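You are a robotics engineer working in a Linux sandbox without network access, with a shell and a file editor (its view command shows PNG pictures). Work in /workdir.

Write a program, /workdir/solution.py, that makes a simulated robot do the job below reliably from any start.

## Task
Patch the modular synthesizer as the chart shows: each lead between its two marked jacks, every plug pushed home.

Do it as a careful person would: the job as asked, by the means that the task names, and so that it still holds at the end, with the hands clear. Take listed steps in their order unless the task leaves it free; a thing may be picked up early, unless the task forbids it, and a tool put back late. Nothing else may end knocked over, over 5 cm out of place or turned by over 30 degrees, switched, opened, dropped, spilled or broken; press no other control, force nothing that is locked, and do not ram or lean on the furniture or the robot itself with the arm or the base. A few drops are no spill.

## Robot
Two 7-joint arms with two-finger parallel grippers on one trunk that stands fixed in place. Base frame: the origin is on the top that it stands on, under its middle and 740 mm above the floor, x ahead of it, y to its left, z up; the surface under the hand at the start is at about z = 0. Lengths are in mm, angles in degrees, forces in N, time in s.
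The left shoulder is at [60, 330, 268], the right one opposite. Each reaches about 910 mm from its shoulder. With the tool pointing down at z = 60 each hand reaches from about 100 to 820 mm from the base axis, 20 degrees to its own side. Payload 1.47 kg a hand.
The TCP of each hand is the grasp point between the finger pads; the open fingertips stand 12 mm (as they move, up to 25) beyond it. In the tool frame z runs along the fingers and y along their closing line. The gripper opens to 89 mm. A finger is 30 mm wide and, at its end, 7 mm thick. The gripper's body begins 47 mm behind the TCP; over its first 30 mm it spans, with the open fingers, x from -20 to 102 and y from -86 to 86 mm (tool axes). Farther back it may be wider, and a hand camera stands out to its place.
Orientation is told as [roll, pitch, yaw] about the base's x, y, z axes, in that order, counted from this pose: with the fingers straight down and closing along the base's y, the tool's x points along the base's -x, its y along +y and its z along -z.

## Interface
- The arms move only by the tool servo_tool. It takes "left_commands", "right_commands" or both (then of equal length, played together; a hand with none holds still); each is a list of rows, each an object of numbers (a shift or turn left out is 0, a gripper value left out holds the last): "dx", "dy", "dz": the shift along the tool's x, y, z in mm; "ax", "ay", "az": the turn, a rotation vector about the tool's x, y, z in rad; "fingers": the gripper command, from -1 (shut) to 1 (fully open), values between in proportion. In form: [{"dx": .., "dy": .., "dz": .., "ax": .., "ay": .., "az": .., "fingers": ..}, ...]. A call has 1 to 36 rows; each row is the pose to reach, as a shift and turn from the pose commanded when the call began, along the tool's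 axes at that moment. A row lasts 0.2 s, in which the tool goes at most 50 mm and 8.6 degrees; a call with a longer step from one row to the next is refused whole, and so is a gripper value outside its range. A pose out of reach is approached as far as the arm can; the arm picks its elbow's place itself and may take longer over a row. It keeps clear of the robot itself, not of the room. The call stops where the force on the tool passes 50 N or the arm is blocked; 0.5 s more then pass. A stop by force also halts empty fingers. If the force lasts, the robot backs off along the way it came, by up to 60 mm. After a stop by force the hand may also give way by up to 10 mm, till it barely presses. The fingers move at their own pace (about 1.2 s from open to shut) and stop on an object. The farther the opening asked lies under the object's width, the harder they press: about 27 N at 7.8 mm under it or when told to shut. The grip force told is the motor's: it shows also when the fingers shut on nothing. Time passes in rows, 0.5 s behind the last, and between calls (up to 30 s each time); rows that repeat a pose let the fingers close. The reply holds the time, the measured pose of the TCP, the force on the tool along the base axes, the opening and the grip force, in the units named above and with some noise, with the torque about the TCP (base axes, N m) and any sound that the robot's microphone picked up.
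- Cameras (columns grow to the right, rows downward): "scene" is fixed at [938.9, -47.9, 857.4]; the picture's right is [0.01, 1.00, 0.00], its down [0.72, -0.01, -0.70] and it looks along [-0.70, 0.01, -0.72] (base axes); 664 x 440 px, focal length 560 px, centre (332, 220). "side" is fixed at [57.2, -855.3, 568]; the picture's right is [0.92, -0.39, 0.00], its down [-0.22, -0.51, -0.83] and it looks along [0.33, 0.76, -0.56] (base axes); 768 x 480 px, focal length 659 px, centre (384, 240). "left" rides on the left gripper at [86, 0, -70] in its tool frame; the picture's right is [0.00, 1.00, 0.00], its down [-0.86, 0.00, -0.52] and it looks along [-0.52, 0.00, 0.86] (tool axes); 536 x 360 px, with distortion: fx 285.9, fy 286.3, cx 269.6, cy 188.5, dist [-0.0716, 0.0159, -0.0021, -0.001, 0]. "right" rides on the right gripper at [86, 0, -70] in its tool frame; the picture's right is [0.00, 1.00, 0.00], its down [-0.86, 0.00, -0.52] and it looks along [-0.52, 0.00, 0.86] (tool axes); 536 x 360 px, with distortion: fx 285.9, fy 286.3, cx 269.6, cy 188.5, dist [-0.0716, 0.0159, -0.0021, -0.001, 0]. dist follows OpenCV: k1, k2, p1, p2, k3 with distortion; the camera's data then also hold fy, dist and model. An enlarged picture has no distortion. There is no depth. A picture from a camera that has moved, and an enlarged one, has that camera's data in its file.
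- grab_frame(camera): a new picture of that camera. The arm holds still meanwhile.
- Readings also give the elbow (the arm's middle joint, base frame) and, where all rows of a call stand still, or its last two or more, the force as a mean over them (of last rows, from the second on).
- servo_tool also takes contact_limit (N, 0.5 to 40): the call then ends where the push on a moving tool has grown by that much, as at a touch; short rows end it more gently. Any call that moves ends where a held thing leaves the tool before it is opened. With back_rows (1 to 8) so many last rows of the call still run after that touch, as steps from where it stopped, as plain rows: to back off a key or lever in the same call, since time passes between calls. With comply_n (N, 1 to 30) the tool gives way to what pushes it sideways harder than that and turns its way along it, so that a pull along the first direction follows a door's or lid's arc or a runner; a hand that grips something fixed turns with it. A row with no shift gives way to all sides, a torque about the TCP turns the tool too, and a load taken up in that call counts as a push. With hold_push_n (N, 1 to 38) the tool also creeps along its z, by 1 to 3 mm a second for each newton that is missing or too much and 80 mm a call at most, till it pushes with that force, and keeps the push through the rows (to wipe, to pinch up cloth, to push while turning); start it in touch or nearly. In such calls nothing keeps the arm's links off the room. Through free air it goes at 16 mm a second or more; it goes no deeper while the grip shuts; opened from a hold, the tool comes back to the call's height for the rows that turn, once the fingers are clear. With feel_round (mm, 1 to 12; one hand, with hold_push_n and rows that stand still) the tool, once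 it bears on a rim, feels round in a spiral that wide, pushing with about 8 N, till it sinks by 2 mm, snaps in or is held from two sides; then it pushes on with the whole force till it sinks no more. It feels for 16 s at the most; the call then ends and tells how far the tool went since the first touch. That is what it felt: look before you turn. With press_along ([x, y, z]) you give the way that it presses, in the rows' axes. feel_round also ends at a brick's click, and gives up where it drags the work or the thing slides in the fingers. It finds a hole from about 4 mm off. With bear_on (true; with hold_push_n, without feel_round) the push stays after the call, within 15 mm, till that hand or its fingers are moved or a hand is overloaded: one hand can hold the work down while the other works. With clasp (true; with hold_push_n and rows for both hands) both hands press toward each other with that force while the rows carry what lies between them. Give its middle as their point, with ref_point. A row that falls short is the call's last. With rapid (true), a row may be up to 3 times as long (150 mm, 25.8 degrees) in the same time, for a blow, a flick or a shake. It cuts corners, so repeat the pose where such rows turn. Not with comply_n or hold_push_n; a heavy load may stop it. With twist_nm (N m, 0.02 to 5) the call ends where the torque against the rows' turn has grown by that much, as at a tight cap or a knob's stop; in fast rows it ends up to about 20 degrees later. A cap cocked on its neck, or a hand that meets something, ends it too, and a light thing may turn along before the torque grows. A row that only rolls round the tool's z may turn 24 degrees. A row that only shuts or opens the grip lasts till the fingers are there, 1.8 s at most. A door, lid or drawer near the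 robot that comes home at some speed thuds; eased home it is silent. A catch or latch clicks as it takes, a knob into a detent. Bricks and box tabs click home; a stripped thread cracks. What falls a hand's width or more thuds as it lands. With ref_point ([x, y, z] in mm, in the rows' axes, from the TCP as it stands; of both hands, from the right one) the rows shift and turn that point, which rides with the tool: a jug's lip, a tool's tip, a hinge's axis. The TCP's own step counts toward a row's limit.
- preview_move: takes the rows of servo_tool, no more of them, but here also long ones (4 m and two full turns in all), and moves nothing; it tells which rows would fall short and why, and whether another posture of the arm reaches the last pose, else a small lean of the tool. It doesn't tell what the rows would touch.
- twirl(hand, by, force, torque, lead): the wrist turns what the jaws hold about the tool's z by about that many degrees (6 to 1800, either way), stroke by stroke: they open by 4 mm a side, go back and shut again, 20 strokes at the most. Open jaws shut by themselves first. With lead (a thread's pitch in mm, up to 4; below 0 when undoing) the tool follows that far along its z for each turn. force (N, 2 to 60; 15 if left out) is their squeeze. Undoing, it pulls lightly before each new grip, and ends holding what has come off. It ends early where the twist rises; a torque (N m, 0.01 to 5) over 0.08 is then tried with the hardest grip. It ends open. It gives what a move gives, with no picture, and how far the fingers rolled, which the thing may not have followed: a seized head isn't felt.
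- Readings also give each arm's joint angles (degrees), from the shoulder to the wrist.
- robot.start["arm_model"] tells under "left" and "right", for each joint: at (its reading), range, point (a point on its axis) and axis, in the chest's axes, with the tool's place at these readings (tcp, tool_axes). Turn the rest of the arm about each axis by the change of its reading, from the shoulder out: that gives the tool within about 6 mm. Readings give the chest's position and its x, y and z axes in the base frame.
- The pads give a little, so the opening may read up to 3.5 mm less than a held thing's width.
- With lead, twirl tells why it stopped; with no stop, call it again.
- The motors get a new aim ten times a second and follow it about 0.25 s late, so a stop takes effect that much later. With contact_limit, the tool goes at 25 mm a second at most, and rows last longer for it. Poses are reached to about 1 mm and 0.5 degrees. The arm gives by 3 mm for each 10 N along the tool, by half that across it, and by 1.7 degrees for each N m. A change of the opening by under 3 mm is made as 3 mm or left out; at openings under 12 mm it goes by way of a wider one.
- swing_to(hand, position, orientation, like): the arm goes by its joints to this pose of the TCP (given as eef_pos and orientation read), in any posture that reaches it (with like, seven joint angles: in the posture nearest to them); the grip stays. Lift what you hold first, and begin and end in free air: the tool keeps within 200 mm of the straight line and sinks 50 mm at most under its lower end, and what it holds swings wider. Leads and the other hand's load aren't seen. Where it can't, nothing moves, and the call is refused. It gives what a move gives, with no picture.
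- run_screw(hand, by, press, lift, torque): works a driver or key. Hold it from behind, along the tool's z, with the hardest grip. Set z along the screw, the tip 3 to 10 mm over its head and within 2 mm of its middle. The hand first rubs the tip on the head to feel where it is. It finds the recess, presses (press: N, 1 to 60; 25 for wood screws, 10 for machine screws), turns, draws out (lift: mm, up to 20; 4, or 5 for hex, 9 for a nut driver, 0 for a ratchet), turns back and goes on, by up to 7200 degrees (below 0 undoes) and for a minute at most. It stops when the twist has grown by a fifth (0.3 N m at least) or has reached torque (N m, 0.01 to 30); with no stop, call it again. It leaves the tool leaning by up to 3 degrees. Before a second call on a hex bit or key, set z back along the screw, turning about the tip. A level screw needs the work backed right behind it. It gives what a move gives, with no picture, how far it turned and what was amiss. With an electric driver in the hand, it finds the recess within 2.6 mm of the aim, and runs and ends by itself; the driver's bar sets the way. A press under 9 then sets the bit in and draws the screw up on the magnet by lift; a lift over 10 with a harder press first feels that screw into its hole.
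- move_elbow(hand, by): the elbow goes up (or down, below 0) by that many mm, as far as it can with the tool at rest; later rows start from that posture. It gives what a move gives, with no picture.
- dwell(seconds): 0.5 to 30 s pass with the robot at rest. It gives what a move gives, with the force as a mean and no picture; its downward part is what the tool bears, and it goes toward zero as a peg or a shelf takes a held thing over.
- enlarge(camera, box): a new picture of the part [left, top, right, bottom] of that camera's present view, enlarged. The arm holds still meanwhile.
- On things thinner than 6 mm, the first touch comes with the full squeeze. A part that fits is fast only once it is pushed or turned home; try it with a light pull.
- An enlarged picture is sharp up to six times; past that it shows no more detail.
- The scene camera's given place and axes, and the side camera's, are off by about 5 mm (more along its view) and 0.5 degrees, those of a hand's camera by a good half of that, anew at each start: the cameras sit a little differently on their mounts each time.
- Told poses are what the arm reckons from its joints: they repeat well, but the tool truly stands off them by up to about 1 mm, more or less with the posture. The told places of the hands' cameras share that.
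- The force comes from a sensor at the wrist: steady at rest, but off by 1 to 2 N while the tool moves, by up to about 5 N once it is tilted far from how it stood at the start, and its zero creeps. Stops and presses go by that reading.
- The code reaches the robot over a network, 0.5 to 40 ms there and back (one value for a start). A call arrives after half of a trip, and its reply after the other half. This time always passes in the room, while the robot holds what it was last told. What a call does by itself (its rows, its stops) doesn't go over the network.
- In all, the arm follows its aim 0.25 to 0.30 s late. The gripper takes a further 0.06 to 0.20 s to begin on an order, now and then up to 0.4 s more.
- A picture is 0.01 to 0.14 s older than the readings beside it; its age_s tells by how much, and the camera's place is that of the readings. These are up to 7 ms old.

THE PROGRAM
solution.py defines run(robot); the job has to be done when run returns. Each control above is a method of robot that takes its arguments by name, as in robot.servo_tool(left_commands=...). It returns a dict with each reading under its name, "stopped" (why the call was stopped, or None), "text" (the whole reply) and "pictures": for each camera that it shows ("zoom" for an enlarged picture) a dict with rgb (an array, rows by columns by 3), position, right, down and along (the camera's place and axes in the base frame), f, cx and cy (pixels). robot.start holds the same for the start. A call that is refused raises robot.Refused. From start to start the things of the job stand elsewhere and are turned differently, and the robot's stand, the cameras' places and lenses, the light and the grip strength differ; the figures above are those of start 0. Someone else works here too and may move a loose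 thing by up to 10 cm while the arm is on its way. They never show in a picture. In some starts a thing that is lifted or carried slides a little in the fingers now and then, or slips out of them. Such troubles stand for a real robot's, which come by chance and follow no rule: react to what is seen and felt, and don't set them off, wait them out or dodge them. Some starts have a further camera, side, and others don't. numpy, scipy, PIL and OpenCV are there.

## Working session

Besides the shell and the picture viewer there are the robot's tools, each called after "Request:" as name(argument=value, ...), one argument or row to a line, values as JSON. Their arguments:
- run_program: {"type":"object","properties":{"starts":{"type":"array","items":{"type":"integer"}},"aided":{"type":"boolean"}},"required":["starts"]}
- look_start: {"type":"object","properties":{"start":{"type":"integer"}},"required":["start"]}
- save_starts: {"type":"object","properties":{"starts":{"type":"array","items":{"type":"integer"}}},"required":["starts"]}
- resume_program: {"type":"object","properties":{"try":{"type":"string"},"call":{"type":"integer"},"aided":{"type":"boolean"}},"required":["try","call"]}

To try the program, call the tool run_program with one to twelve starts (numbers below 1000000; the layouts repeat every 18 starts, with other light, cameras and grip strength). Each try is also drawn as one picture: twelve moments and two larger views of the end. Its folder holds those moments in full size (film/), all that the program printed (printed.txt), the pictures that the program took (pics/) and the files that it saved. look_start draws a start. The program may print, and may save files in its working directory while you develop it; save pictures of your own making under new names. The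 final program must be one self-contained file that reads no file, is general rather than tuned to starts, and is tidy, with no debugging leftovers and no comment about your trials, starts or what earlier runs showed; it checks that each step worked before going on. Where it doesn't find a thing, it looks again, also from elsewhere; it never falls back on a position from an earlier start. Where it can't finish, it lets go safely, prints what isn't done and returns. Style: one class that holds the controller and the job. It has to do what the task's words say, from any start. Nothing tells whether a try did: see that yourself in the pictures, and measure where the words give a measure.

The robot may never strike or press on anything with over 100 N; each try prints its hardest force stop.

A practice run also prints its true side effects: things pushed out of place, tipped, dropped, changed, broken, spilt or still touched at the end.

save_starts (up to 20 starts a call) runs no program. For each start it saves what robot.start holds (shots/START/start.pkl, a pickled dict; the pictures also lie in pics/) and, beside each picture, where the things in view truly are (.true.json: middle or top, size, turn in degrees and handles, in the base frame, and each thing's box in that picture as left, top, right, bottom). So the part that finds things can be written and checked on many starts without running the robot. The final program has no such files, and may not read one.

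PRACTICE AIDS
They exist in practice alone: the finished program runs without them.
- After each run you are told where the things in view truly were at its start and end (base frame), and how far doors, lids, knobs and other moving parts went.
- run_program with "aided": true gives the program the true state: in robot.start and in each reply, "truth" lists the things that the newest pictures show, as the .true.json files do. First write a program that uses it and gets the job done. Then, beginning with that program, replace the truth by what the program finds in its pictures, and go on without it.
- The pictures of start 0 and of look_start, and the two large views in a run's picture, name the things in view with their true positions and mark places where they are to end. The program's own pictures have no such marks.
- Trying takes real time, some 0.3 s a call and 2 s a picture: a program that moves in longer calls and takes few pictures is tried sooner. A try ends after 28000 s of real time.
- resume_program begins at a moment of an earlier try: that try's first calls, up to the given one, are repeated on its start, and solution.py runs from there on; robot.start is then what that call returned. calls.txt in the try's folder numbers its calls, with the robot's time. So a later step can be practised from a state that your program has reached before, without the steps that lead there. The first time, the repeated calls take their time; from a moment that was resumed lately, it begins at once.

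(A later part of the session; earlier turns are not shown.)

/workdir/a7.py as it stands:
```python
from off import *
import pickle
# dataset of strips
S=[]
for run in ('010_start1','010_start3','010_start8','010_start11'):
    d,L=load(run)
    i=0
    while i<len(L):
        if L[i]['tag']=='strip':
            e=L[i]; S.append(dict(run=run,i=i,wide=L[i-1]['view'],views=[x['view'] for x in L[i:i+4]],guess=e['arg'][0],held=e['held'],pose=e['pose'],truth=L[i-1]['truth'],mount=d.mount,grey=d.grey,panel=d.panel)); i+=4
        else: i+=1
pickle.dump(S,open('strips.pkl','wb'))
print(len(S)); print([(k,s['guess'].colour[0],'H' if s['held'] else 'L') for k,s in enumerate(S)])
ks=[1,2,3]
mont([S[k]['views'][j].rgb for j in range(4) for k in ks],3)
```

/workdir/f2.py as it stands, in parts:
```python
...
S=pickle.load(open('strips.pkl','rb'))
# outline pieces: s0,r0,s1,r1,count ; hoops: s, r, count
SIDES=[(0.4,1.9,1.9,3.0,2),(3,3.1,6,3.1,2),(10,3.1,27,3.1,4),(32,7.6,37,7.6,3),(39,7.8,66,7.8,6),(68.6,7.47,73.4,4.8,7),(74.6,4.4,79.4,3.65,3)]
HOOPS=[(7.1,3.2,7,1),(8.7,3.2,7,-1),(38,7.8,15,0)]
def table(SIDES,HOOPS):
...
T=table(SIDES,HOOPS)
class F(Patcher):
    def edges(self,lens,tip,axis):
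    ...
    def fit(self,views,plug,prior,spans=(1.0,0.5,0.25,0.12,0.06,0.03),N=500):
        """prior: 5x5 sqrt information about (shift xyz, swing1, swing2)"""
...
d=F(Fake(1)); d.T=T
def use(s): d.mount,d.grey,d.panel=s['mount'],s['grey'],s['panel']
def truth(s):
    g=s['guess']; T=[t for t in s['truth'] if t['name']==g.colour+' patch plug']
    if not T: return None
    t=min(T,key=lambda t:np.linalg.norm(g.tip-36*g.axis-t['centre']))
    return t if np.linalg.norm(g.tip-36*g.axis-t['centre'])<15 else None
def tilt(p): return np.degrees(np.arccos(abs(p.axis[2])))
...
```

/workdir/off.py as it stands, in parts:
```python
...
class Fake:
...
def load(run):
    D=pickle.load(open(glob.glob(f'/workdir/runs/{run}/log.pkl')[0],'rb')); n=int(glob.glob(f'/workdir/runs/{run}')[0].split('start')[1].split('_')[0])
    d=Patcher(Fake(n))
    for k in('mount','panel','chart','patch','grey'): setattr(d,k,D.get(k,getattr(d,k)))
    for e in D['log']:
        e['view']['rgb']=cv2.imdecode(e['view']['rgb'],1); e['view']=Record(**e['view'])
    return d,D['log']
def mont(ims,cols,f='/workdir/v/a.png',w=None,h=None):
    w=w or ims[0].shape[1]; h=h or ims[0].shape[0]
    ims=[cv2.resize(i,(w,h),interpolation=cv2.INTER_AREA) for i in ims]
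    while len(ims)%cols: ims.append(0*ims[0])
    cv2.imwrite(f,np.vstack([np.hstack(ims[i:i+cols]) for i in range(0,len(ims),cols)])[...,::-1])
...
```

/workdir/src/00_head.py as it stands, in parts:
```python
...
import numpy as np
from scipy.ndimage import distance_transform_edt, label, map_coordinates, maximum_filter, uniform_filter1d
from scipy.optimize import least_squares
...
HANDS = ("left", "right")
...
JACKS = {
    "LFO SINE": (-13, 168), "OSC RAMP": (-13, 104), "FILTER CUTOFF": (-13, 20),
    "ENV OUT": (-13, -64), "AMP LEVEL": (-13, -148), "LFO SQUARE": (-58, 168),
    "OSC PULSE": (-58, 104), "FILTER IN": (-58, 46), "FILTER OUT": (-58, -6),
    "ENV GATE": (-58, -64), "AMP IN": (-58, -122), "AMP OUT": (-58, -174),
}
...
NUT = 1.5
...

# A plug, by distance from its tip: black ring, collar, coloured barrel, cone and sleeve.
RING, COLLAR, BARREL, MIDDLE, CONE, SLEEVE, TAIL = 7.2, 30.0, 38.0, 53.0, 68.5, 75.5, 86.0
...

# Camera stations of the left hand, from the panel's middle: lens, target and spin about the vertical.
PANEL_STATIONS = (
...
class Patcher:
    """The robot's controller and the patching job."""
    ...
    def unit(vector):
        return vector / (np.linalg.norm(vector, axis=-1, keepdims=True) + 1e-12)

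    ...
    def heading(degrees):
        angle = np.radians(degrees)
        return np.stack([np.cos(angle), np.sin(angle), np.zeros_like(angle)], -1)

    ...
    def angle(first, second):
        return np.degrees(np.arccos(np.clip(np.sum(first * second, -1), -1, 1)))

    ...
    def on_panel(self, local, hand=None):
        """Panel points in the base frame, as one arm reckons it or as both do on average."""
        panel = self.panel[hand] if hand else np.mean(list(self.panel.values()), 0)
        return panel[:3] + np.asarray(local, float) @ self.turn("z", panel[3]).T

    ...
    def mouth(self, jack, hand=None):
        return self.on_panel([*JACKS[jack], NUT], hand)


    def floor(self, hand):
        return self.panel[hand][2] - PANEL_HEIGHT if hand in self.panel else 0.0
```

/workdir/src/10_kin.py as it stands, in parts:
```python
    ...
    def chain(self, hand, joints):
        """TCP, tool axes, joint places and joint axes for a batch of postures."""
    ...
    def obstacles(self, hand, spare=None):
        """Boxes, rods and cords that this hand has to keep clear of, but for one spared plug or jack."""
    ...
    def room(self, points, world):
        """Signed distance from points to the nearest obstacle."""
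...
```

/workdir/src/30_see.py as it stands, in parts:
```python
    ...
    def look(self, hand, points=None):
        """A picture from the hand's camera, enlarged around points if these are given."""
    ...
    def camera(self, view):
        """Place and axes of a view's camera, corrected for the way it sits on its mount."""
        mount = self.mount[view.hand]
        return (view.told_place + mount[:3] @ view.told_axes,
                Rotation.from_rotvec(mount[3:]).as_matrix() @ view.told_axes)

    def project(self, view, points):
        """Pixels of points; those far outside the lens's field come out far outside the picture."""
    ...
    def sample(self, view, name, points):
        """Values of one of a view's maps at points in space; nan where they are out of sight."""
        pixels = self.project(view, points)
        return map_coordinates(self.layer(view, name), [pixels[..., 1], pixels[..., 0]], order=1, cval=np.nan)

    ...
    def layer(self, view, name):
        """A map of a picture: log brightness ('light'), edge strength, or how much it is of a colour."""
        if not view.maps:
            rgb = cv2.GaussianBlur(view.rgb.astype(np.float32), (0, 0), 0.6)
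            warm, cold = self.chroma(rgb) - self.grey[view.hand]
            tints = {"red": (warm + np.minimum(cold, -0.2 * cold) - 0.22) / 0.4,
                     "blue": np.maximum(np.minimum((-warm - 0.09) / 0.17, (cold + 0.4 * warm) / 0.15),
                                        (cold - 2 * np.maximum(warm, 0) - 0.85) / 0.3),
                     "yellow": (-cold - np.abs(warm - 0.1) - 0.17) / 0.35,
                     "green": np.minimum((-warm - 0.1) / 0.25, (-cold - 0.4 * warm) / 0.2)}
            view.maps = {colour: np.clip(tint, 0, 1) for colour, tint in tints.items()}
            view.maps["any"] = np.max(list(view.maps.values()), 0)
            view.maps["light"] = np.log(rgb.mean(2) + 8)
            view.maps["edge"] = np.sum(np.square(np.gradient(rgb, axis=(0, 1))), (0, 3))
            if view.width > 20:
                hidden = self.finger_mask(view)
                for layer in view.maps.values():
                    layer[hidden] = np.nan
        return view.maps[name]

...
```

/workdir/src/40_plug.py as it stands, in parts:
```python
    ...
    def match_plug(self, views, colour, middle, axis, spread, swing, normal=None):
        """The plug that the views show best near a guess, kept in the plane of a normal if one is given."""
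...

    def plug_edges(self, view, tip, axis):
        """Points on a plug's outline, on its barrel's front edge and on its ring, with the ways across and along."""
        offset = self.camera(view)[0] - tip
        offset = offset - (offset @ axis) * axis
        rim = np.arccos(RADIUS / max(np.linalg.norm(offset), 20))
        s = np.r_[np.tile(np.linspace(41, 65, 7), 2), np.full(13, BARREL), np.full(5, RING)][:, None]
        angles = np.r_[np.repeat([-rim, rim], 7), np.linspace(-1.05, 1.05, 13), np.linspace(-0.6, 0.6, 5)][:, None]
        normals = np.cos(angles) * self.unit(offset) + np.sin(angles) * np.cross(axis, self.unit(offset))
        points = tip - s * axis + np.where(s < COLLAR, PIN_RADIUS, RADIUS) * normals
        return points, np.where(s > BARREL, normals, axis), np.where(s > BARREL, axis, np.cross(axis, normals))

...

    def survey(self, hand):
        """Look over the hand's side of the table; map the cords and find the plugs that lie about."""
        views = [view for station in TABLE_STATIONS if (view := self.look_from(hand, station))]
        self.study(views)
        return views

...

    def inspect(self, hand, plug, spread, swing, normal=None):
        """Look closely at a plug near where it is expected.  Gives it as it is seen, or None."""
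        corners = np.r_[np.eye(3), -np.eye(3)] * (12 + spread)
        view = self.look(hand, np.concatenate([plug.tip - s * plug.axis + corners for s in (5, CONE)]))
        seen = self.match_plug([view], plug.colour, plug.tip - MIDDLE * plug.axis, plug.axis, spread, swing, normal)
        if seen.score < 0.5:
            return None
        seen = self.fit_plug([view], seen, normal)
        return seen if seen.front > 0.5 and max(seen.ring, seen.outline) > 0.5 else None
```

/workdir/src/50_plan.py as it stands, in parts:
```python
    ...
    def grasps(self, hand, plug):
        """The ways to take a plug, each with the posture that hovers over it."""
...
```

```bash
cd /workdir && python3 - <<'EOF'
import re
s=open('a7.py').read()
s=s.replace("if L[i]['tag']=='strip':","if L[i]['tag']=='strip' and L[i-1]['tag']=='inspect':").replace("ks=[1,2,3]\nmont([S[k]['views'][j].rgb for j in range(4) for k in ks],3)","").replace("; print([(k,s['guess'].colour[0],'H' if s['held'] else 'L') for k,s in enumerate(S)])","")
open('a7.py','w').write(s)
s=open('f2.py').read()
s=s.replace("SIDES=[(0.4,1.9,1.9,3.0,2),(3,3.1,6,3.1,2),(10,3.1,27,3.1,4),(32,7.6,37,7.6,3),(39,7.8,66,7.8,6)","SIDES=[(0.4,1.85,1.9,2.95,2),(3,3.15,6,3.15,2),(10,3.15,27,3.15,4),(32,7.8,37,7.8,3),(39,7.95,66,7.95,6)").replace("(38,7.8,15,0)","(38,7.95,15,0)")
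open('f2.py','w').write(s)
EOF
python3 a7.py; cat > f3.py <<'EOF'
from f2 import *
ref={}
rng=np.random.default_rng(1)
PR=np.diag([1/5,1/5,1/5,8,8]); WIDE=np.diag([1/10,1/10,1/10,3,3])
res={'strips':[],'wide':[],'wide-m':[],'strips-m':[]}; Rs=[]
for k,s in enumerate(S):
    use(s); t=truth(s)
    p=d.fit(s['views'],s['guess'],PR); Rs.append(p.R)
    def err(q): return [np.linalg.norm(q.tip-p.tip),d.angle(q.axis,p.axis),q.score]
    if t: res['strips'].append([np.linalg.norm(p.tip-36*p.axis-t['centre']),abs(tilt(p)-t['tilt']),p.score])
    res['wide'].append(err(d.fit([s['wide']],s['guess'],PR)))
    # from a perturbed guess through match_plug
    pl,ax=s['pose']; n=ax[:,1] if s['held'] else None
    m=d.match_plug([s['wide']],p.colour,p.tip-53*p.axis+rng.normal(0,2,3)*(1 if n is None else 1-np.abs(n)),p.axis,5,0.2,n)
    e0=err(m)
    q=d.fit([s['wide']],m,WIDE); res['wide-m'].append(err(q))
    q2=d.fit(s['views'],q,WIDE); res['strips-m'].append(err(q2))
    if res['wide-m'][-1][0]>2 or res['strips-m'][-1][0]>1 or res['wide'][-1][0]>2: print(k,bool(s['held']),p.colour,'match',np.array(e0),np.array(res['wide'][-1]),np.array(res['wide-m'][-1]),np.array(res['strips-m'][-1]))
np.set_printoptions(precision=2)
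for k,v in res.items(): v=np.array(v); print(k,'median',np.median(v,0),'90%',np.percentile(v,90,0),'max',v.max(0),'min score',v[:,2].min())
R=np.mean(Rs,0)
for g in range(10):
    r=R[T[:,6]==g].mean(0); w=np.abs(p.steps)<0.8; print(g,'%.2f'%p.steps[w][r[w].argmax()],'%.2f'%r.max(),end='; ')
EOF
python3 f3.py
```

```text
75
28 False blue match [19.6 16.7  1. ] [0.1 0.4 0.8] [ 9.6 10.2  0.7] [0.  0.  0.8]
30 True blue match [15.   0.3  0.9] [0.7 0.8 0.7] [24.7 14.   0.4] [30.5 20.3  0.3]
33 True blue match [21.3 24.4  0.9] [0.7 1.3 0.8] [11.7  9.3  0.6] [0.  0.  0.8]
48 True blue match [22.2 31.4  1. ] [0.2 0.2 0.8] [18.4 16.6  0.6] [5.  4.  0.5]
74 True yellow match [35.7 39.1  1. ] [0.6 0.3 0.8] [32.2 38.8  0.5] [25.4 31.1  0.3]
strips median [1.29 0.28 0.77] 90% [1.93 0.76 0.83] max [2.94 8.61 0.88] min score 0.5115784779124268
wide median [0.34 0.58 0.82] 90% [0.99 1.07 0.85] max [1.43 1.3  0.89] min score 0.6705593947703751
wide-m median [0.37 0.6  0.82] 90% [1.16 1.21 0.85] max [32.15 38.75  0.89] min score 0.3892439620714595
strips-m median [0.03 0.03 0.77] 90% [0.09 0.1  0.83] max [30.52 31.11  0.87] min score 0.328804343233772
0 -0.04 0.65; 1 0.00 0.61; 2 0.00 0.62; 3 0.00 0.58; 4 0.04 0.46; 5 0.00 0.71; 6 -0.04 0.73; 7 0.00 0.84; 8 0.00 0.84; 9 0.00 0.74; 
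```

```bash
cd /workdir && for s in 1 3 8 11; do echo == $s; grep -v -e '    tip' -e ' inspect tip' -e ' cal ' runs/010_start$s/trace.txt | sed -e 's/np.float64//g; s/array//g; s/  */ /g; s/the force on the tool changed by as much.*/TOUCH/; s/burden.*//' | cut -c1-200; done
```

```text
== 1
[c47 50s p19] SURVEY left 6 ['red [123. 237. 7.] 176 0 0.99', 'red [126. 286. 7.] 176 0 0.99', 'blue [343. 396. 7.] -160 0 1.00', 'blue [358. 353. 7.] -161 0 0.99', 'green [ 114. -250. 7.] -167 0 0.99
[c47 50s p19] PLAN ('blue', 'LFO SINE', ([343., 396., 7.]), 45, ([0., 0., 1.]), ([ 34., 46., -61., 106., 29., 100., 157.]), (3.5)) 
[c70 71s p35] TAKE True
[c78 77s p40] CARRY 36.0 [ 6. 4. -0. 128. 28. 86. 29.]
[c82 82s p41] ENTER True
[c87 88s p41] text ['heard: snap']
[c110 111s p48] SURVEY left 6 ['red [123. 238. 7.] 176 0 0.99', 'red [125. 285. 7.] 177 0 0.98', 'blue [317. 357. 7.] 132 0 0.98', 'green [ 101. -206. 7.] -165 0 0.99', 'green [ 114. -252. 7.] -166 0 
[c110 111s p48] PLAN ('blue', 'FILTER CUTOFF', ([317., 357., 7.]), 54, ([0., 0., 1.]), ([ 46., 6., -30., 136., -16., 71., 158.]), (-4.0)) 
[c121 128s p54] stopped servo_tool stopped in row 7 (left hand): TOUCH
[c129 134s p59] TAKE True
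[c137 139s p64] CARRY 12.0 [24. 28. 3. 99. 30. 98. 31.]
[c141 143s p65] stopped servo_tool stopped in row 6 (left hand): TOUCH
[c149 148s p70] ENTER True
[c155 154s p70] text ['heard: snap']
[c182 184s p77] SURVEY right 6 ['red [122. 237. 7.] 176 0 1.00', 'red [135. 281. 7.] 178 0 0.75', 'yellow [ 146. -307. 7.] 162 0 0.98', 'yellow [ 131. -352. 7.] 162 0 0.97', 'green [ 103. -206. 7.] -1
[c182 184s p77] PLAN ('green', 'AMP LEVEL', ([ 103., -206., 7.]), 62, ([0., 0., 1.]), ([ 61., -27., -23., 164., 3., 66., -154.]), (3.8)) 
[c204 202s p93] TAKE True
[c212 207s p98] CARRY 144.0 [ 65. -4. 8. 149. -58. 78. -35.]
[c216 212s p99] ENTER True
[c221 218s p99] text ['heard: snap']
[c244 240s p106] SURVEY right 6 ['red [121. 237. 7.] 175 0 0.99', 'red [128. 282. 7.] 178 0 0.83', 'yellow [ 145. -308. 7.] 163 0 0.98', 'yellow [ 131. -353. 7.] 162 0 0.97', 'green [ 148. -249. 7.] -
[c244 240s p106] PLAN ('green', 'ENV OUT', ([ 148., -249., 7.]), 62, ([0., 0., 1.]), ([ 65., -29., -42., 161., -11., 69., -155.]), (-2.9)) 
[c266 257s p122] TAKE True
[c274 262s p127] CARRY 168.0 [ 71. -6. 6. 152. -73. 66. -39.]
[c278 266s p128] stopped servo_tool stopped in row 5 (right hand): TOUCH
[c286 270s p133] stopped servo_tool stopped in row 6 (right hand): TOUCH
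[c294 273s p138] stopped servo_tool stopped in row 5 (right hand): TOUCH
[c302 276s p143] stopped servo_tool stopped in row 5 (right hand): TOUCH
[c310 279s p148] stopped servo_tool stopped in row 5 (right hand): TOUCH
[c318 284s p153] stopped servo_tool stopped in row 11 (right hand): TOUCH
[c326 288s p158] stopped servo_tool stopped in row 6 (right hand): TOUCH
[c332 288s p163] ENTER False
[c333 290s p163] stopped servo_tool stopped in row 4 (right hand): TOUCH
[c336 295s p163] text ['heard: thud']
== 3
[c47 50s p19] SURVEY left 6 ['red [306. 162. 7.] -163 0 0.98', 'red [292. 208. 7.] -163 0 0.78', 'blue [213. 290. 7.] 156 0 0.97', 'blue [231. 334. 7.] 157 0 0.97', 'green [ 163. -347. 7.] 178 0 0.99'
[c47 50s p19] PLAN ('blue', 'LFO SINE', ([231., 334., 7.]), 35, ([0., 0., 1.]), ([ 69., 28., -56., 130., 7., 89., 157.]), (3.6)) 
[c69 70s p35] TAKE True
[c77 76s p40] CARRY 36.0 [ 40. 1. -17. 129. 31. 73. 43.]
[c81 81s p41] ENTER True
[c86 86s p41] text ['heard: snap']
[c109 109s p48] SURVEY left 6 ['red [308. 162. 7.] -163 0 0.99', 'red [294. 208. 7.] -162 0 0.99', 'blue [211. 272. 7.] 134 0 0.96', 'yellow [ 243. -432. 7.] 170 0 0.61', 'green [ 163. -346. 7.] 177 0
[c109 109s p48] PLAN ('blue', 'FILTER CUTOFF', ([211., 272., 7.]), 45, ([0., 0., 1.]), ([113., 21., -78., 139., 8., 81., 157.]), (-3.3)) 
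[c131 129s p64] TAKE True
[c139 134s p69] CARRY 36.0 [ 33. 18. 1. 112. 44. 74. 50.]
[c143 138s p70] stopped servo_tool stopped in row 7 (left hand): TOUCH
[c151 142s p75] stopped servo_tool stopped in row 8 (left hand): TOUCH
[c159 145s p80] stopped servo_tool stopped in row 6 (left hand): TOUCH
[c167 149s p85] stopped servo_tool stopped in row 7 (left hand): TOUCH
[c175 152s p90] stopped servo_tool stopped in row 5 (left hand): TOUCH
[c183 156s p95] stopped servo_tool stopped in row 6 (left hand): TOUCH
[c191 159s p100] stopped servo_tool stopped in row 5 (left hand): TOUCH
[c197 160s p105] ENTER False
[c198 161s p105] stopped servo_tool stopped in row 4 (left hand): TOUCH
[c201 167s p105] text ['heard: thud']
[c216 182s p111] SURVEY right 6 ['red [305. 161. 6.] -163 0 0.61', 'yellow [ 243. -432. 6.] 168 0 0.98', 'yellow [ 233. -479. 6.] 169 0 0.97', 'green [ 159. -394. 6.] 177 0 0.98', 'green [ 162. -346. 
[c216 182s p111] PLAN ('green', 'AMP LEVEL', ([ 159., -394., 6.]), 35, ([0., 0., 1.]), ([ 59., 24., -71., 141., 8., 86., 157.]), (4.4)) 
[c227 200s p117] stopped servo_tool stopped in row 7 (right hand): TOUCH
[c235 205s p122] TAKE True
[c243 211s p127] CARRY 300.0 [ -1. -13. -5. 144. 28. 74. 41.]
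[c247 216s p128] ENTER True
[c253 222s p128] text ['heard: snap']
[c276 245s p135] SURVEY right 6 ['yellow [ 243. -432. 6.] 169 0 0.97', 'yellow [ 234. -480. 6.] 169 0 0.96', 'green [ 173. -335. 6.] -168 0 0.96']
[c276 245s p135] PLAN ('yellow', 'AMP IN', ([ 234., -480., 6.]), 45, ([0., 0., 1.]), ([ 24., 23., -52., 127., 2., 82., 157.]), (6.1)) 
[c299 267s p151] TAKE True
[c303 274s p152] inspect None
[c307 274s p156] CARRY 48.00000000000001 [ 39. 6. -4. 124. -8. 94. -9.]
[c311 279s p157] ENTER True
[c315 283s p157] text ['heard: snap']
[c325 294s p158] stopped servo_tool stopped in row 3 (right hand): TOUCH
== 8
[c46 50s p19] SURVEY left 6 ['red [243. 353. 6.] -164 0 0.99', 'red [256. 306. 6.] -164 0 0.98', 'blue [308. 466. 6.] -157 0 0.99', 'blue [328. 421. 6.] -155 0 0.94', 'yellow [482. 183. 111.] -141 51 
[c46 50s p19] PLAN ('blue', 'LFO SINE', ([308., 466., 6.]), 45, ([0., 0., 1.]), ([ 20., 39., -54., 109., 19., 94., 157.]), (3.1)) 
[c69 72s p35] TAKE True
[c77 78s p40] CARRY 48.00000000000001 [ 10. -1. -16. 134. 29. 84. 30.]
[c81 83s p41] ENTER True
[c88 90s p41] text ['heard: snap']
[c111 115s p48] SURVEY left 6 ['red [255. 307. 6.] -164 0 0.98', 'red [242. 355. 6.] -167 0 0.98', 'blue [308. 440. 6.] 118 0 0.97', 'yellow [ 149. -232. 6.] 175 0 0.67']
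[c111 115s p48] PLAN ('blue', 'FILTER CUTOFF', ([308., 440., 6.]), 54, ([0., 0., 1.]), ([ 11., -5., -2., 149., -31., 64., 149.]), (-1.9)) 
[c122 132s p54] stopped servo_tool stopped in row 7 (left hand): TOUCH
[c123 135s p54] TAKE False
[c139 156s p60] SURVEY right 6 ['red [255. 307. 8.] -164 0 1.00', 'red [241. 356. 8.] -168 0 0.94', 'blue [568. 303. 8.] 91 0 0.61', 'yellow [ 138. -230. 8.] 173 0 0.98', 'yellow [ 131. -278. 8.] 174 
[c139 156s p60] PLAN ('green', 'AMP LEVEL', ([ 293., -258., 8.]), 35, ([0., 0., 1.]), ([ -36., 29., 37., 117., 3., 91., -157.]), (4.0)) 
[c149 169s p66] stopped servo_tool stopped in row 7 (right hand): TOUCH
[c157 174s p71] TAKE True
[c165 181s p76] CARRY 108.0 [ 53. 4. 7. 124. -27. 78. -37.]
[c169 185s p77] stopped servo_tool stopped in row 6 (right hand): TOUCH
[c177 190s p82] ENTER True
[c182 195s p82] text ['heard: snap']
[c207 219s p89] SURVEY right 6 ['red [254. 307. 8.] -164 0 0.99', 'red [239. 356. 8.] -168 0 0.94', 'blue [565. 301. 11.] 91 -2 0.67', 'yellow [ 139. -228. 8.] 171 0 0.97', 'yellow [ 132. -278. 8.] 17
[c207 219s p89] PLAN ('green', 'ENV OUT', ([ 296., -215., 9.]), 45, ([ 0.1, -0.5, 0.9]), ([ 16., 17., -3., 121., 9., 84., 147.]), (-4.5)) 
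[c229 239s p105] TAKE True
[c237 245s p110] CARRY 336.0 [ 26. 18. 3. 110. 34. 84. 40.]
[c241 250s p111] ENTER True
[c248 257s p111] text ['heard: snap']
== 11
[c47 47s p19] SURVEY left 6 ['red [138. 219. 7.] 160 0 0.99', 'red [157. 267. 7.] 153 0 0.98', 'blue [198. 419. 7.] 163 0 0.97', 'blue [184. 374. 7.] 162 0 0.97', 'green [ 149. -157. 7.] -147 0 0.98',
[c47 47s p19] PLAN ('blue', 'LFO SINE', ([198., 419., 7.]), 35, ([0., 0., 1.]), ([ 57., 20., -58., 138., -4., 83., 157.]), (3.8)) 
[c58 65s p25] stopped servo_tool stopped in row 7 (left hand): TOUCH
[c66 70s p30] TAKE True
[c74 75s p35] CARRY 48.00000000000001 [ 3. -9. -5. 139. 25. 77. 35.]
[c78 80s p36] ENTER True
[c82 85s p36] text ['heard: snap']
[c106 108s p43] SURVEY left 6 ['red [157. 267. 7.] 153 0 0.99', 'red [138. 219. 7.] 161 0 0.98', 'blue [185. 366. 7.] 148 0 0.98', 'green [ 124. -117. 7.] -147 0 0.99', 'green [ 150. -157. 7.] -147 0 
[c106 108s p43] PLAN ('blue', 'FILTER CUTOFF', ([185., 366., 7.]), 62, ([0., 0., 1.]), ([ 79., -58., -69., 158., -47., 93., -157.]), (-1.8)) 
[c128 126s p59] TAKE True
[c135 130s p64] CARRY 216.0 [ 78. 5. -2. 137. -56. 80. -35.]
[c139 135s p65] ENTER True
[c145 141s p65] text ['heard: snap']
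[c172 171s p72] SURVEY right 6 ['red [135. 219. 8.] 160 0 0.99', 'red [154. 267. 8.] 152 0 0.99', 'yellow [ 218. -338. 8.] -169 0 0.98', 'yellow [ 227. -385. 8.] -169 0 0.96', 'green [ 121. -115. 8.] 
[c172 171s p72] PLAN ('green', 'AMP LEVEL', ([ 121., -115., 8.]), 62, ([0., 0., 1.]), ([ 74., -5., -17., 145., 11., 65., -161.]), (4.0)) 
[c194 189s p88] TAKE True
[c202 195s p93] CARRY 144.0 [ 71. 3. 5. 139. -56. 80. -34.]
[c206 199s p94] stopped servo_tool stopped in row 7 (right hand): TOUCH
[c214 202s p99] stopped servo_tool stopped in row 6 (right hand): TOUCH
[c222 207s p104] ENTER True
[c227 212s p104] text ['heard: snap']
[c251 235s p111] SURVEY right 6 ['red [153. 266. 8.] 153 0 0.99', 'red [136. 219. 8.] 159 0 0.98', 'yellow [ 219. -339. 8.] -168 0 0.97', 'yellow [ 228. -385. 8.] -168 0 0.97', 'green [ 166. -157. 8.]
[c251 235s p111] PLAN ('yellow', 'AMP IN', ([ 228., -385., 8.]), 35, ([0., 0., 1.]), ([ 53., 26., -54., 130., 4., 88., 157.]), (6.3)) 
[c273 254s p127] TAKE True
[c281 261s p132] CARRY 36.0 [ 44. 14. 1. 110. 5. 91. 8.]
[c285 266s p133] ENTER True
[c290 271s p133] text ['heard: snap']
```

View /workdir/runs/010_start11/film.png

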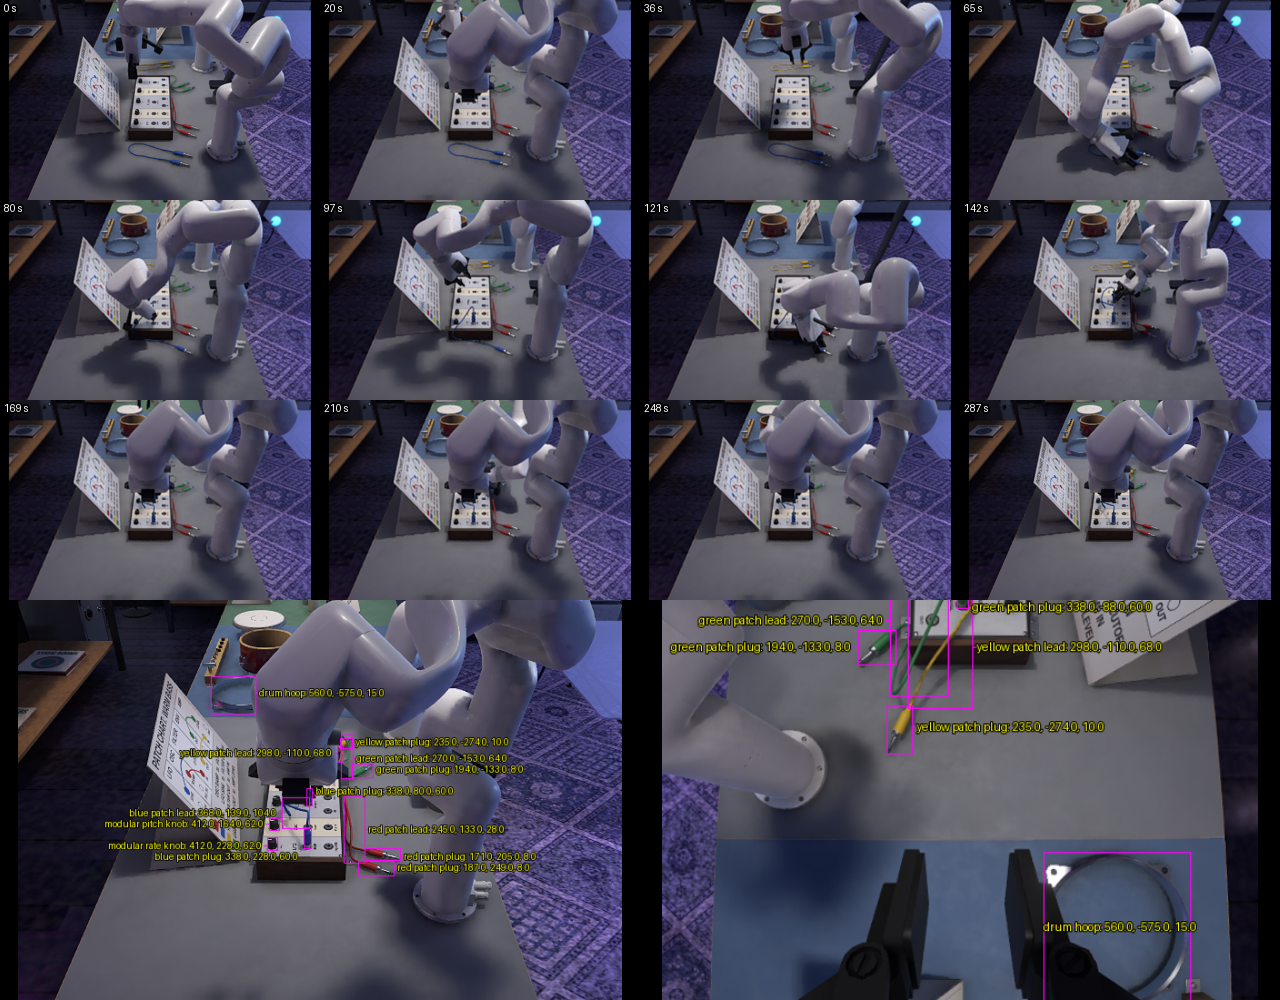

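```bash
cd /workdir && for s in 1 3 8 11; do echo == $s; awk '/ENTER True/{p=1;printf "\n"} /SURVEY|stopped/{p=0} p&&/snap/{printf "SNAP "} p&&/    tip/{gsub(/[\[\]]/," "); printf "%s/%s(%s,%s) ",-$7,$11,$9,$10}' runs/010_start$s/trace.txt; echo; done; python3 - <<'EOF'
import pickle,re
for n in (0,1,3,8,11):
    s=pickle.load(open(f'/workdir/shots/{n}/start.pkl','rb'))
print(s['arm_model']['left']['range'])
EOF
cat > g1.py <<'EOF'
from off import *
import time
d,L=load('010_start11')
d.state=dict(d.state); 
for h,j in (('left',[60,0,0,100,0,80,60]),('right',[60,0,0,100,0,80,60])): d.state[h+'_joint angles']=j
for px in (300,350):
  for h in HANDS: d.panel[h]=np.array([px,10,52.5,0.])
  d.chart=np.array([px+140,10,0])
  print('panel',px)
  for x in (110,150,200,260,350,450):
    row=''
    for y in (0,100,180,260,330,420):
        s=''
        for az in range(0,360,45):
            ax=d.heading(float(az)); mid=np.array([x,y,7.8]); p=Record(colour='red',tip=mid+53*ax,axis=ax,score=1)
            w=d.obstacles('left')
            if d.room(np.array([p.tip,mid,mid-35*ax]),w).min()<5: s+=' '; continue
            G=d.grasps('left',p); c=min([g.cost for g in G],default=None)
            s+='#' if c is None else str(min(9,int(c)))
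        row+='|'+s
    print(x,row)
EOF
python3 g1.py
```

```text
== 1

16.3/8.3(-1.2,0.3) 17.8/15.4(-3.1,1.3) 21.7/12.5(-0.9,0.3) 26.1/12.5(-0.9,0.3) SNAP 28.3/19.5(-2.6,0.8) 28.3/26.6(-4.5,1.5) 28.3/31.8(-4.1,1.2) 28.3/34.4(-4.9,1.4) 28.4/16.3(1.,-0.8) 
15/8.7(0.5,1.7) 16.8/15.1(-0.1,2.8) 18/21.2(-1.3,4.6) 23/16.4(-0.3,3.1) 26.2/16.3(0.,2.7) SNAP 28/19.6(-0.3,3.3) 28.1/27.2(-1.7,5.1) 30.5/26.7(-0.4,3.1) 31.7/27.4(-0.7,3.6) 34/27.1(0.1,3.) 34.1/13.9(2.1,0.1) 
16.4/5.9(-0.8,-1.3) 18.1/11.9(-2.6,-1.1) 21.8/11.(-0.9,-0.9) 25.7/11.1(-1.1,-0.8) SNAP 27.8/18.(-2.,-2.1) 27.9/26.6(-2.6,-3.2) 28/29.7(-2.5,-2.6) 27.9/32.7(-0.7,-3.2) 27.9/9.8(2.3,0.8) 
== 3

15.5/7.7(0.3,-0.3) 17/13.4(-2.,1.3) 22/11.1(-0.3,0.2) 25.4/11.(0.3,-0.5) SNAP 27.3/18.2(-2.7,1.6) 27.4/23.(-3.9,2.) 27.4/27.3(-4.4,1.3) 27.5/31.8(-4.4,3.4) 27.5/13.5(1.6,-1.9) 
15.4/11.3(-3.2,0.5) 16.3/17.4(-3.,0.4) 18/20.2(-3.8,-0.1) 21.2/19.4(-3.9,1.2) 24/18.5(-3.6,1.) SNAP 26.7/16.5(-2.3,-1.) 27.3/24.5(-2.9,0.7) 27.3/30.1(-4.5,0.8) 27.4/32.8(-5.5,0.9) 27.5/11.5(1.8,0.9) 
16.2/6.6(-1.7,-0.6) 17.5/13.4(-3.4,-1.9) 22.7/9.1(-1.4,-0.5) SNAP 26.7/8.9(-1.2,-0.3) 27.6/18.9(-1.6,-3.3) 27.6/28.1(-4.5,-2.7) 27.7/31.2(-5.3,-3.2) 27.7/33.7(-3.5,-4.2) 27.8/11.9(0.9,0.5) 
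== 8

15.3/8.4(-2.3,1.) 16.4/17.3(-5.1,1.5) 17.2/24.6(-6.2,2.8) 19.6/22.1(-4.3,1.1) 22.4/19.3(-3.8,0.5) 25.5/17.4(-0.9,-0.4) SNAP 28.2/23.3(-2.6,1.5) 28.1/29.3(-3.3,-0.1) 28.2/32.2(-4.1,0.) 28.4/34.2(-4.6,0.2) 28.6/13.2(3.1,-1.5) 
16.3/3.6(-0.4,-0.9) 17.8/10.(-2.1,-2.4) 20.2/14.1(-2.8,-1.9) 23.8/12.3(-0.9,-0.6) SNAP 27.7/11.6(0.3,-1.4) 29/19.3(-2.4,-2.7) 29.4/25.8(-3.6,-4.1) 30.9/25.3(-2.2,-3.2) 32.5/24.2(-0.5,-2.2) 33.6/24.(-0.3,-1.8) 33.8/11.7(2.3,1.) 
13.1/11.3(2.5,-2.9) 17.1/14.7(2.1,-5.4) 19.3/18.(1.6,-4.4) 20.2/22.4(1.4,-6.) 25.3/16.1(1.9,-3.5) 28.2/16.1(2.5,-2.8) SNAP 31.2/16.8(2.1,-2.8) 31.2/25.3(-0.5,-3.8) 31.3/28.(-1.2,-4.8) 32.1/29.3(-0.4,-3.9) 33.3/29.7(-0.3,-4.1) 34.4/29.7(-0.5,-3.9) 34.4/14.7(3.5,0.8) 
== 11

15.9/9.2(-2.1,-1.5) 18.8/11.2(-2.4,-0.7) 23.3/10.6(-1.6,-0.7) SNAP 26.9/10.7(-1.4,-1.2) 26.9/23.9(-5.3,-0.8) 26.9/28.5(-5.5,-0.8) 27/30.6(-4.5,-1.2) 27/33.5(-5.5,-1.) 26.8/12.2(2.5,-1.9) 
16/9.1(-1.3,2.4) 17.2/16.9(-2.3,3.8) 18.4/22.2(-3.2,3.6) 22.5/17.4(-2.1,3.2) 25.5/16.4(-0.2,2.6) SNAP 28.2/18.7(-2.,1.6) 28.1/27.1(-1.4,4.2) 28.2/32.(-2.1,4.) 28.2/32.(-1.9,3.9) 28.4/33.9(-1.6,2.8) 28.4/17.4(0.9,-0.5) 
17.2/5.8(-3.3,2.4) 18.6/12.6(-3.2,0.6) 22.4/13.6(-2.9,1.2) 25.7/13.4(-2.5,1.2) SNAP 29.4/15.7(-2.6,0.9) 29.4/24.7(-4.,-0.9) 29.5/29.7(-2.9,-1.5) 29.5/32.3(-3.2,-2.3) 29.7/34.1(-3.4,-1.2) 30/14.7(2.1,3.) 
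16/5.1(0.6,-1.9) 17.7/9.1(1.1,-1.4) 20.9/11.4(0.8,-2.1) 25/11.2(0.3,-2.1) SNAP 28.1/13.1(0.2,-2.6) 28.2/23.3(-1.2,-4.4) 28.2/28.2(-2.4,-4.2) 28.2/30.1(-1.5,-4.9) 28.3/32.2(-2.1,-3.6) 28.2/15.4(2.5,0.1) 
[[-175.0, 175.0], [-116.0, 118.0], [-175.0, 175.0], [-3.0, 181.0], [-175.0, 175.0], [-95.0, 178.0], [-175.0, 175.0]]
panel 300
110 |###0 #4#|0####4#4|411#####|##  ##  |        |## #3  2
150 |##1###11|0#3###33|#11#####|#45 #2##| ##   ##|###32 13
200 |  #   # |  #   # |  #   # |#####15 |##71112#|###11112
260 |        |        |        |## ##   |#6#11006|##101101
350 |        |        |        |## ##   |32#01002|22000000
450 |        |        |        |##  #0  |101#1000|11000000
panel 350
110 |###0 44#|0####3#4|4113#5##|##  ##  |        |## #3  2
150 |##1###11|0#12#033|#11##2##|#41 12##| ##   ##|###32 13
200 |#00####1|102###52|60###26#|#4##115#|##21112#|###11112
260 |        |        |        |## ##0  |#6#11006|##101101
350 |        |        |        |## ##   |32#01002|22000000
450 |  #   # |  #   # |  #   # |##### 0 |10001000|11000000
```

```bash
cd /workdir && python3 - <<'EOF'
s=open('g1.py').read()
s=s.replace("[60,0,0,100,0,80,60]","[-20,0,0,100,0,80,60]").replace("for px in (300,350)","for px in (350,)")
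open('g1.py','w').write(s)
EOF
python3 g1.py; python3 - <<'EOF'
import sys; sys.path.insert(0,'/workdir')
from off import *
d,L=load('010_start11')
for h in HANDS:
    tcp,tool,pl,ax=d.chain(h,np.zeros((1,7))); print(h,tcp,pl[0],ax[0].round(2))
EOF
```

```text
panel 350
110 |##10 04#|0#2003#4|411115##|##  ##  |        |## #3  2
150 |#6100011|0#110033|#11202##|#41 12##| ##   ##|###32 13
200 |#0010111|10140142|6014026#|#421115#|##21112#|###11112
260 |        |        |        |## ##0  |#6111006|##101101
350 |        |        |        |## ##   |32001002|22000000
450 |  #   # |  #   # |  #   # |##### 0 |10001000|11000000
left [[ -41.1  329.9 1150.5]] [[  59.9  329.9  268.1]
 [  59.9  329.9  268.1]
 [  59.9  329.9  561.1]
 [ 112.4  329.9  561.2]
 [  34.9  329.9  903.7]
 [  34.9  329.9  903.7]
 [ -41.1  329.9 1000.7]] [[ 0.  0. -1.]
 [ 0.  1.  0.]
 [ 0. -0. -1.]
 [-0.  1. -0.]
 [-0. -0. -1.]
 [-0.  1. -0.]
 [-0.  0. -1.]]
right [[ -40.9 -330.2 1150.4]] [[  59.9 -330.1  268.1]
 [  59.9 -330.1  268.1]
 [  59.9 -330.   561.1]
 [ 112.5 -330.1  561.2]
 [  35.  -330.1  903.7]
 [  35.  -330.1  903.7]
 [ -40.9 -330.1 1000.6]] [[ 0.  0.  1.]
 [-0.  1.  0.]
 [ 0. -0.  1.]
 [-0.  1. -0.]
 [ 0.  0.  1.]
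 [-0.  1.  0.]
 [-0. -0.  1.]]
```

```bash
cd /workdir && cp -r src src_v1 && python3 - <<'EOF'
s=open('src/00_head.py').read()
a=s.index("# A plug, by distance"); b=s.index("# Camera stations")
s=s[:a]+'''# A plug, by distance from its tip: its collar, its coloured barrel and that one's middle, its end.
COLLAR, BARREL, MIDDLE, TAIL = 30.0, 38.0, 53.0, 80.0
RADIUS = 7.7
CORD = 390.0

# Spots (distance from the tip, radius there, offset across) that show the plug's colour, and that do not.
PLUG_INSIDE = [(s, RADIUS, y) for s in (41, 47, 53, 59, 65) for y in (-5, 0, 5)] + [(71, 6, 0), (77, 4, 0), (84, 2, 0)]
PLUG_OUTSIDE = ([(s, 0, y) for s in (42, 53, 64) for y in (-10.5, 10.5)] + [(78, 0, -8), (78, 0, 8)]
                + [(34, RADIUS, y) for y in (-4, 0, 4)] + [(24, 3, 0), (16, 3, 0)])

# The plug's edges.  Pieces of its outline: distance and radius at both ends, number of spots.
# Hoops round it: distance, radius, number of spots, and whether it is lighter toward the tip.
PLUG_OUTLINE = ((0.4, 1.85, 1.9, 2.95, 2), (3, 3.15, 6, 3.15, 2), (10, 3.15, 27, 3.15, 4), (32, 7.8, 37, 7.8, 3),
                (39, 7.95, 66, 7.95, 6), (68.6, 7.47, 73.4, 4.8, 7), (74.6, 4.4, 79.4, 3.65, 3))
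PLUG_HOOPS = ((7.1, 3.2, 7, 1), (8.7, 3.2, 7, -1), (BARREL, 7.95, 15, 0))
PLUG_EDGES = np.array(
    [(s, radius, (r1 - r0) / (s1 - s0), side, 0, 0) for s0, r0, s1, r1, count in PLUG_OUTLINE
     for s, radius in np.linspace((s0, r0), (s1, r1), count) for side in (-1, 1)]
    + [(s, radius, 0, 0, angle, sign) for s, radius, count, sign in PLUG_HOOPS
       for angle in np.linspace(-1.1, 1.1, count)])

'''+s[b:]
s=s.replace("from scipy.ndimage import distance_transform_edt, label, map_coordinates, maximum_filter, uniform_filter1d","from scipy.ndimage import distance_transform_edt, gaussian_filter1d, label, map_coordinates, maximum_filter")
s=s.replace("        return self.on_panel([*JACKS[jack], NUT], hand)\n\n\n","        return self.on_panel([*JACKS[jack], NUT], hand)\n\n")
s=s.rstrip('\n')+'\n\n'
open('src/00_head.py','w').write(s)

s=open('src/30_see.py').read()
s=s.replace('''            view.maps["edge"] = np.sum(np.square(np.gradient(rgb, axis=(0, 1))), (0, 3))
''','''            view.maps.update(zip("RGB", np.sqrt(rgb + 4).transpose(2, 0, 1).copy()))
''').replace("log brightness ('light'), edge strength, or how much it is of a colour.","log brightness ('light'), a channel's root, or how much it is of a colour.")
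open('src/30_see.py','w').write(s)

s=open('src/40_plug.py').read()
a=s.index("    def plug_edges("); b=s.index("    def survey(")
s=s[:a]+'''    def plug_edges(self, lens, tip, axis):
        """Points on the edges that a plug shows to a lens, and the ways across those edges."""
        s, radius, slope, side, angle = PLUG_EDGES[:, :5].T[..., None]
        ahead = (lens - tip) @ axis
        offset = lens - tip - ahead * axis
        angle = angle + side * np.arccos(np.clip((radius - slope * (ahead + s)) / np.linalg.norm(offset), -1, 1))
        outward = np.cos(angle) * self.unit(offset) + np.sin(angle) * np.cross(axis, self.unit(offset))
        points = tip - s * axis + radius * outward
        across = self.unit(np.cross(np.where(side, slope * outward - axis, np.cross(axis, outward)), points - lens))
        return points, across * np.sign(np.sum(across * np.where(side, outward, axis), 1, keepdims=True))

    def edge_strength(self, view, colour, points, across, steps):
        """From 0 to 1, how clearly a view shows each of a plug's edges at steps across it."""
        lines, half = points[:, None] + steps[:, None] * across[:, None], 0.5 * across[:, None]
        pixels = np.linalg.norm(self.project(view, points + across) - self.project(view, points), axis=1)
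        rise = np.gradient([self.sample(view, name, lines) for name in "RGB"], steps, axis=2) / (pixels[:, None] + 0.1)
        sign = PLUG_EDGES[:, 5:]
        strength = np.where(sign, np.maximum(sign * rise.sum(0) / 3 ** 0.5, 0), np.linalg.norm(rise, axis=0))
        fading = np.clip(2 * (self.sample(view, colour, lines - half) - self.sample(view, colour, lines + half)), 0, 1)
        strength = np.nan_to_num(strength * np.where(PLUG_EDGES[:, :1] == BARREL, fading, 1))
        return strength / (strength + 0.5)

    def fit_plug(self, view, guess):
        """A plug near a guess, fitted from coarse to fine to its edges in an enlarged view."""
        lens, steps = self.camera(view)[0], np.arange(-4, 4.01, 0.05)
        pivots = np.linalg.svd(guess.axis[None])[2][1:]
        prior = np.array([0.1, 0.1, 0.1, 3, 3]) ** 2

        def moved(values):
            axis = self.unit(guess.axis + values[3:] @ pivots)
            return guess.tip + values[:3] + BARREL * (axis - guess.axis), axis

        values = np.zeros(5)
        for blur in (1.0, 0.5, 0.25, 0.12, 0.06):
            points, across = self.plug_edges(lens, *moved(values))
            effect = np.array([np.sum((self.plug_edges(lens, *moved(values + nudge))[0] - points) * across, 1)
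                               for nudge in np.eye(5) / 1000]) * 1000
            table = gaussian_filter1d(self.edge_strength(view, guess.colour, points, across, steps), blur / 0.05)
            table /= (table.max(1, keepdims=True) + table.max()) / 2 + 0.02
            spread = np.linalg.cholesky(np.linalg.inv(effect @ effect.T / len(points) / blur ** 2 + np.diag(prior)))
            changes = np.zeros((1, 5))
            for scale in (1.5, 0.7, 0.3):
                noise = scale * self.random.normal(size=(400, 5)) @ spread.T
                changes = np.r_[changes, self.random.choice(changes, len(noise)) + noise]
                spots = np.broadcast_arrays(np.arange(len(points)), (changes @ effect - steps[0]) / 0.05)
                score = map_coordinates(table, spots, order=1).mean(1)
                best = np.argsort(0.003 * (values + changes) ** 2 @ prior - score)[:12]
                changes, score = changes[best], score[best]
            values = values + changes[:5].mean(0)
        tip, axis = moved(values)
        return Record(colour=guess.colour, tip=tip, axis=axis, score=score[0])

    def recognise(self, view, plug, spread):
        """The plug as an enlarged view shows it, sought from where it is expected and from other leans."""
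        middle = plug.tip - MIDDLE * plug.axis
        ray = self.unit(middle - self.camera(view)[0])
        lean = self.unit(ray - (ray @ plug.axis) * plug.axis)
        fits = [self.fit_plug(view, plug)]
        if fits[0].score < 0.7 or self.angle(fits[0].axis, plug.axis) > 3:
            for tilt in (0, -0.4, 0.4):
                start = self.match_plug([view], plug.colour, middle, self.unit(plug.axis + tilt * lean), spread, 0.2, ray)
                fits.append(self.fit_plug(view, start))
            fits.append(self.fit_plug(view, max(fits, key=lambda fit: fit.score)))
        return max(fits, key=lambda fit: fit.score)

'''+s[b:]
a=s.index("    def inspect(")
s=s[:a]+'''    def inspect(self, hand, plug, spread):
        """Look closely at a plug near where it is expected.  Gives it as it is seen, or None."""
        corners = np.r_[np.eye(3), -np.eye(3)] * (5 + spread)
        view = self.look(hand, np.concatenate([plug.tip - s * plug.axis + corners for s in (0, TAIL)]))
        seen = self.recognise(view, plug, spread)
        return seen if seen.score > 0.55 else None
'''
open('src/40_plug.py','w').write(s)
EOF
cat > f4.py <<'EOF'
from off import *
import time
S=pickle.load(open('strips.pkl','rb')); d=Patcher(Fake(1)); rng=np.random.default_rng(2)
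res=[];t0=time.time(); neg=[]
for k,s in enumerate(S):
    d.mount,d.grey,d.panel=s['mount'],s['grey'],s['panel']; v=s['wide']
    p=d.recognise(v,s['guess'],3)
    g=Record(colour=p.colour,axis=d.unit(p.axis+rng.normal(0,0.2,3))); g.tip=p.tip-53*p.axis+rng.normal(0,3.5,3)+53*g.axis
    q=d.recognise(v,g,6)
    res.append([np.linalg.norm(q.tip-p.tip),d.angle(q.axis,p.axis),p.score,q.score,np.linalg.norm(p.tip-s['guess'].tip),d.angle(p.axis,s['guess'].axis)])
    if res[-1][0]>1.5 or res[-1][5]>3: print(k,bool(s['held']),p.colour,np.array(res[-1]).round(2).tolist(),d.angle(g.axis,p.axis))
    if k%4==0:
        g.tip=g.tip+45*s['pose'][1][:,1]*rng.choice([-1,1]); neg.append(d.recognise(v,g,5).score)
np.set_printoptions(precision=2)
v=np.array(res); print('median',np.median(v,0),'90%',np.percentile(v,90,0),'max',v.max(0),'min',v.min(0),(time.time()-t0)/len(S)); print(np.array(neg))
EOF
python3 f4.py
```

```text
12 False green [0.05, 0.09, 0.8, 0.8, 5.0, 9.63] 14.816574233623545
13 False green [0.03, 0.01, 0.8, 0.8, 5.06, 9.71] 12.112315438821277
14 True green [0.03, 0.07, 0.81, 0.81, 4.6, 8.66] 12.945494965943231
15 True green [0.06, 0.08, 0.83, 0.83, 5.91, 8.23] 9.059164552536119
16 True green [0.02, 0.05, 0.84, 0.84, 5.6, 8.25] 10.407639865840231
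17 True green [0.05, 0.03, 0.84, 0.84, 5.68, 8.23] 22.463323591542935
18 True green [0.07, 0.1, 0.83, 0.83, 5.66, 8.09] 10.708900335298427
19 True green [0.13, 0.26, 0.83, 0.83, 5.48, 8.04] 19.59332151067766
20 True green [0.04, 0.2, 0.84, 0.84, 5.41, 8.02] 10.118295792350285
21 True green [0.06, 0.06, 0.84, 0.84, 5.63, 8.0] 6.778738393586164
22 True green [0.05, 0.08, 0.83, 0.83, 5.44, 8.0] 23.24308048600329
27 False blue [0.02, 0.06, 0.82, 0.82, 2.58, 6.56] 8.703601190720411
28 False blue [0.08, 0.11, 0.79, 0.79, 3.28, 6.36] 13.991256123249078
29 True blue [0.12, 0.07, 0.78, 0.78, 4.83, 4.79] 8.251491926407489
30 True blue [7.49, 16.66, 0.7, 0.61, 4.47, 3.91] 19.875582766559567
31 True blue [0.01, 0.09, 0.82, 0.82, 4.33, 4.19] 10.254922494611181
32 True blue [0.04, 0.03, 0.81, 0.81, 3.77, 3.73] 18.260132560376444
33 True blue [0.09, 0.15, 0.8, 0.8, 3.57, 3.64] 18.486802911806
34 True blue [0.02, 0.04, 0.81, 0.81, 3.61, 3.5] 14.908708537741116
35 True blue [0.1, 0.12, 0.81, 0.81, 3.71, 3.16] 15.282408378022017
36 True blue [0.07, 0.08, 0.81, 0.81, 3.57, 3.75] 7.66929071811592
37 True blue [0.02, 0.04, 0.83, 0.83, 3.66, 3.61] 20.39963472984101
44 True yellow [0.13, 0.03, 0.67, 0.67, 6.51, 8.77] 8.4081193320198
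49 False blue [0.02, 0.04, 0.84, 0.84, 4.92, 12.84] 11.465219543117506
54 False green [0.09, 0.12, 0.85, 0.85, 2.98, 3.97] 14.321912728606398
55 False green [0.02, 0.02, 0.84, 0.84, 1.47, 4.84] 7.312116931090463
56 True green [0.05, 0.04, 0.84, 0.84, 0.95, 5.2] 17.9623082904755
57 True green [0.03, 0.06, 0.8, 0.8, 2.2, 7.47] 4.754289079858165
median [0.06 0.07 0.82 0.82 2.74 1.12] 90% [0.14 0.18 0.85 0.85 5.42 8.17] max [ 7.49 16.66  0.89  0.89  6.51 12.84] min [0.01 0.01 0.67 0.61 0.67 0.08] 0.5364245669047037
[0.28 0.2  0.33 0.34 0.32 0.41 0.21 0.35 0.47 0.49 0.37 0.38 0.43 0.52 0.38 0.56 0.38 0.45 0.2 ]
```

```bash
cd /workdir && cat > f5.py <<'EOF'
from off import *
S=pickle.load(open('strips.pkl','rb')); d=Patcher(Fake(1))
def draw(d,v,plugs):
    im=cv2.resize(v.rgb,None,fx=2,fy=2,interpolation=cv2.INTER_CUBIC)
    for p,c in zip(plugs,((255,0,255),(0,255,255))):
        for q in d.project(v,d.plug_edges(d.camera(v)[0],p.tip,p.axis)[0]): cv2.circle(im,tuple((2*q+0.5).round().astype(int).tolist()),1,c,-1)
    return im
if __name__=='__main__':
    ims=[]
    for k in (44,30):
        s=S[k]; d.mount,d.grey,d.panel=s['mount'],s['grey'],s['panel']; v=s['wide']
        p=d.recognise(v,s['guess'],3); ims.append(draw(d,v,[p])[:,336:736])
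    mont(ims,2)
EOF
python3 f5.py
```

```text
(no output)
```

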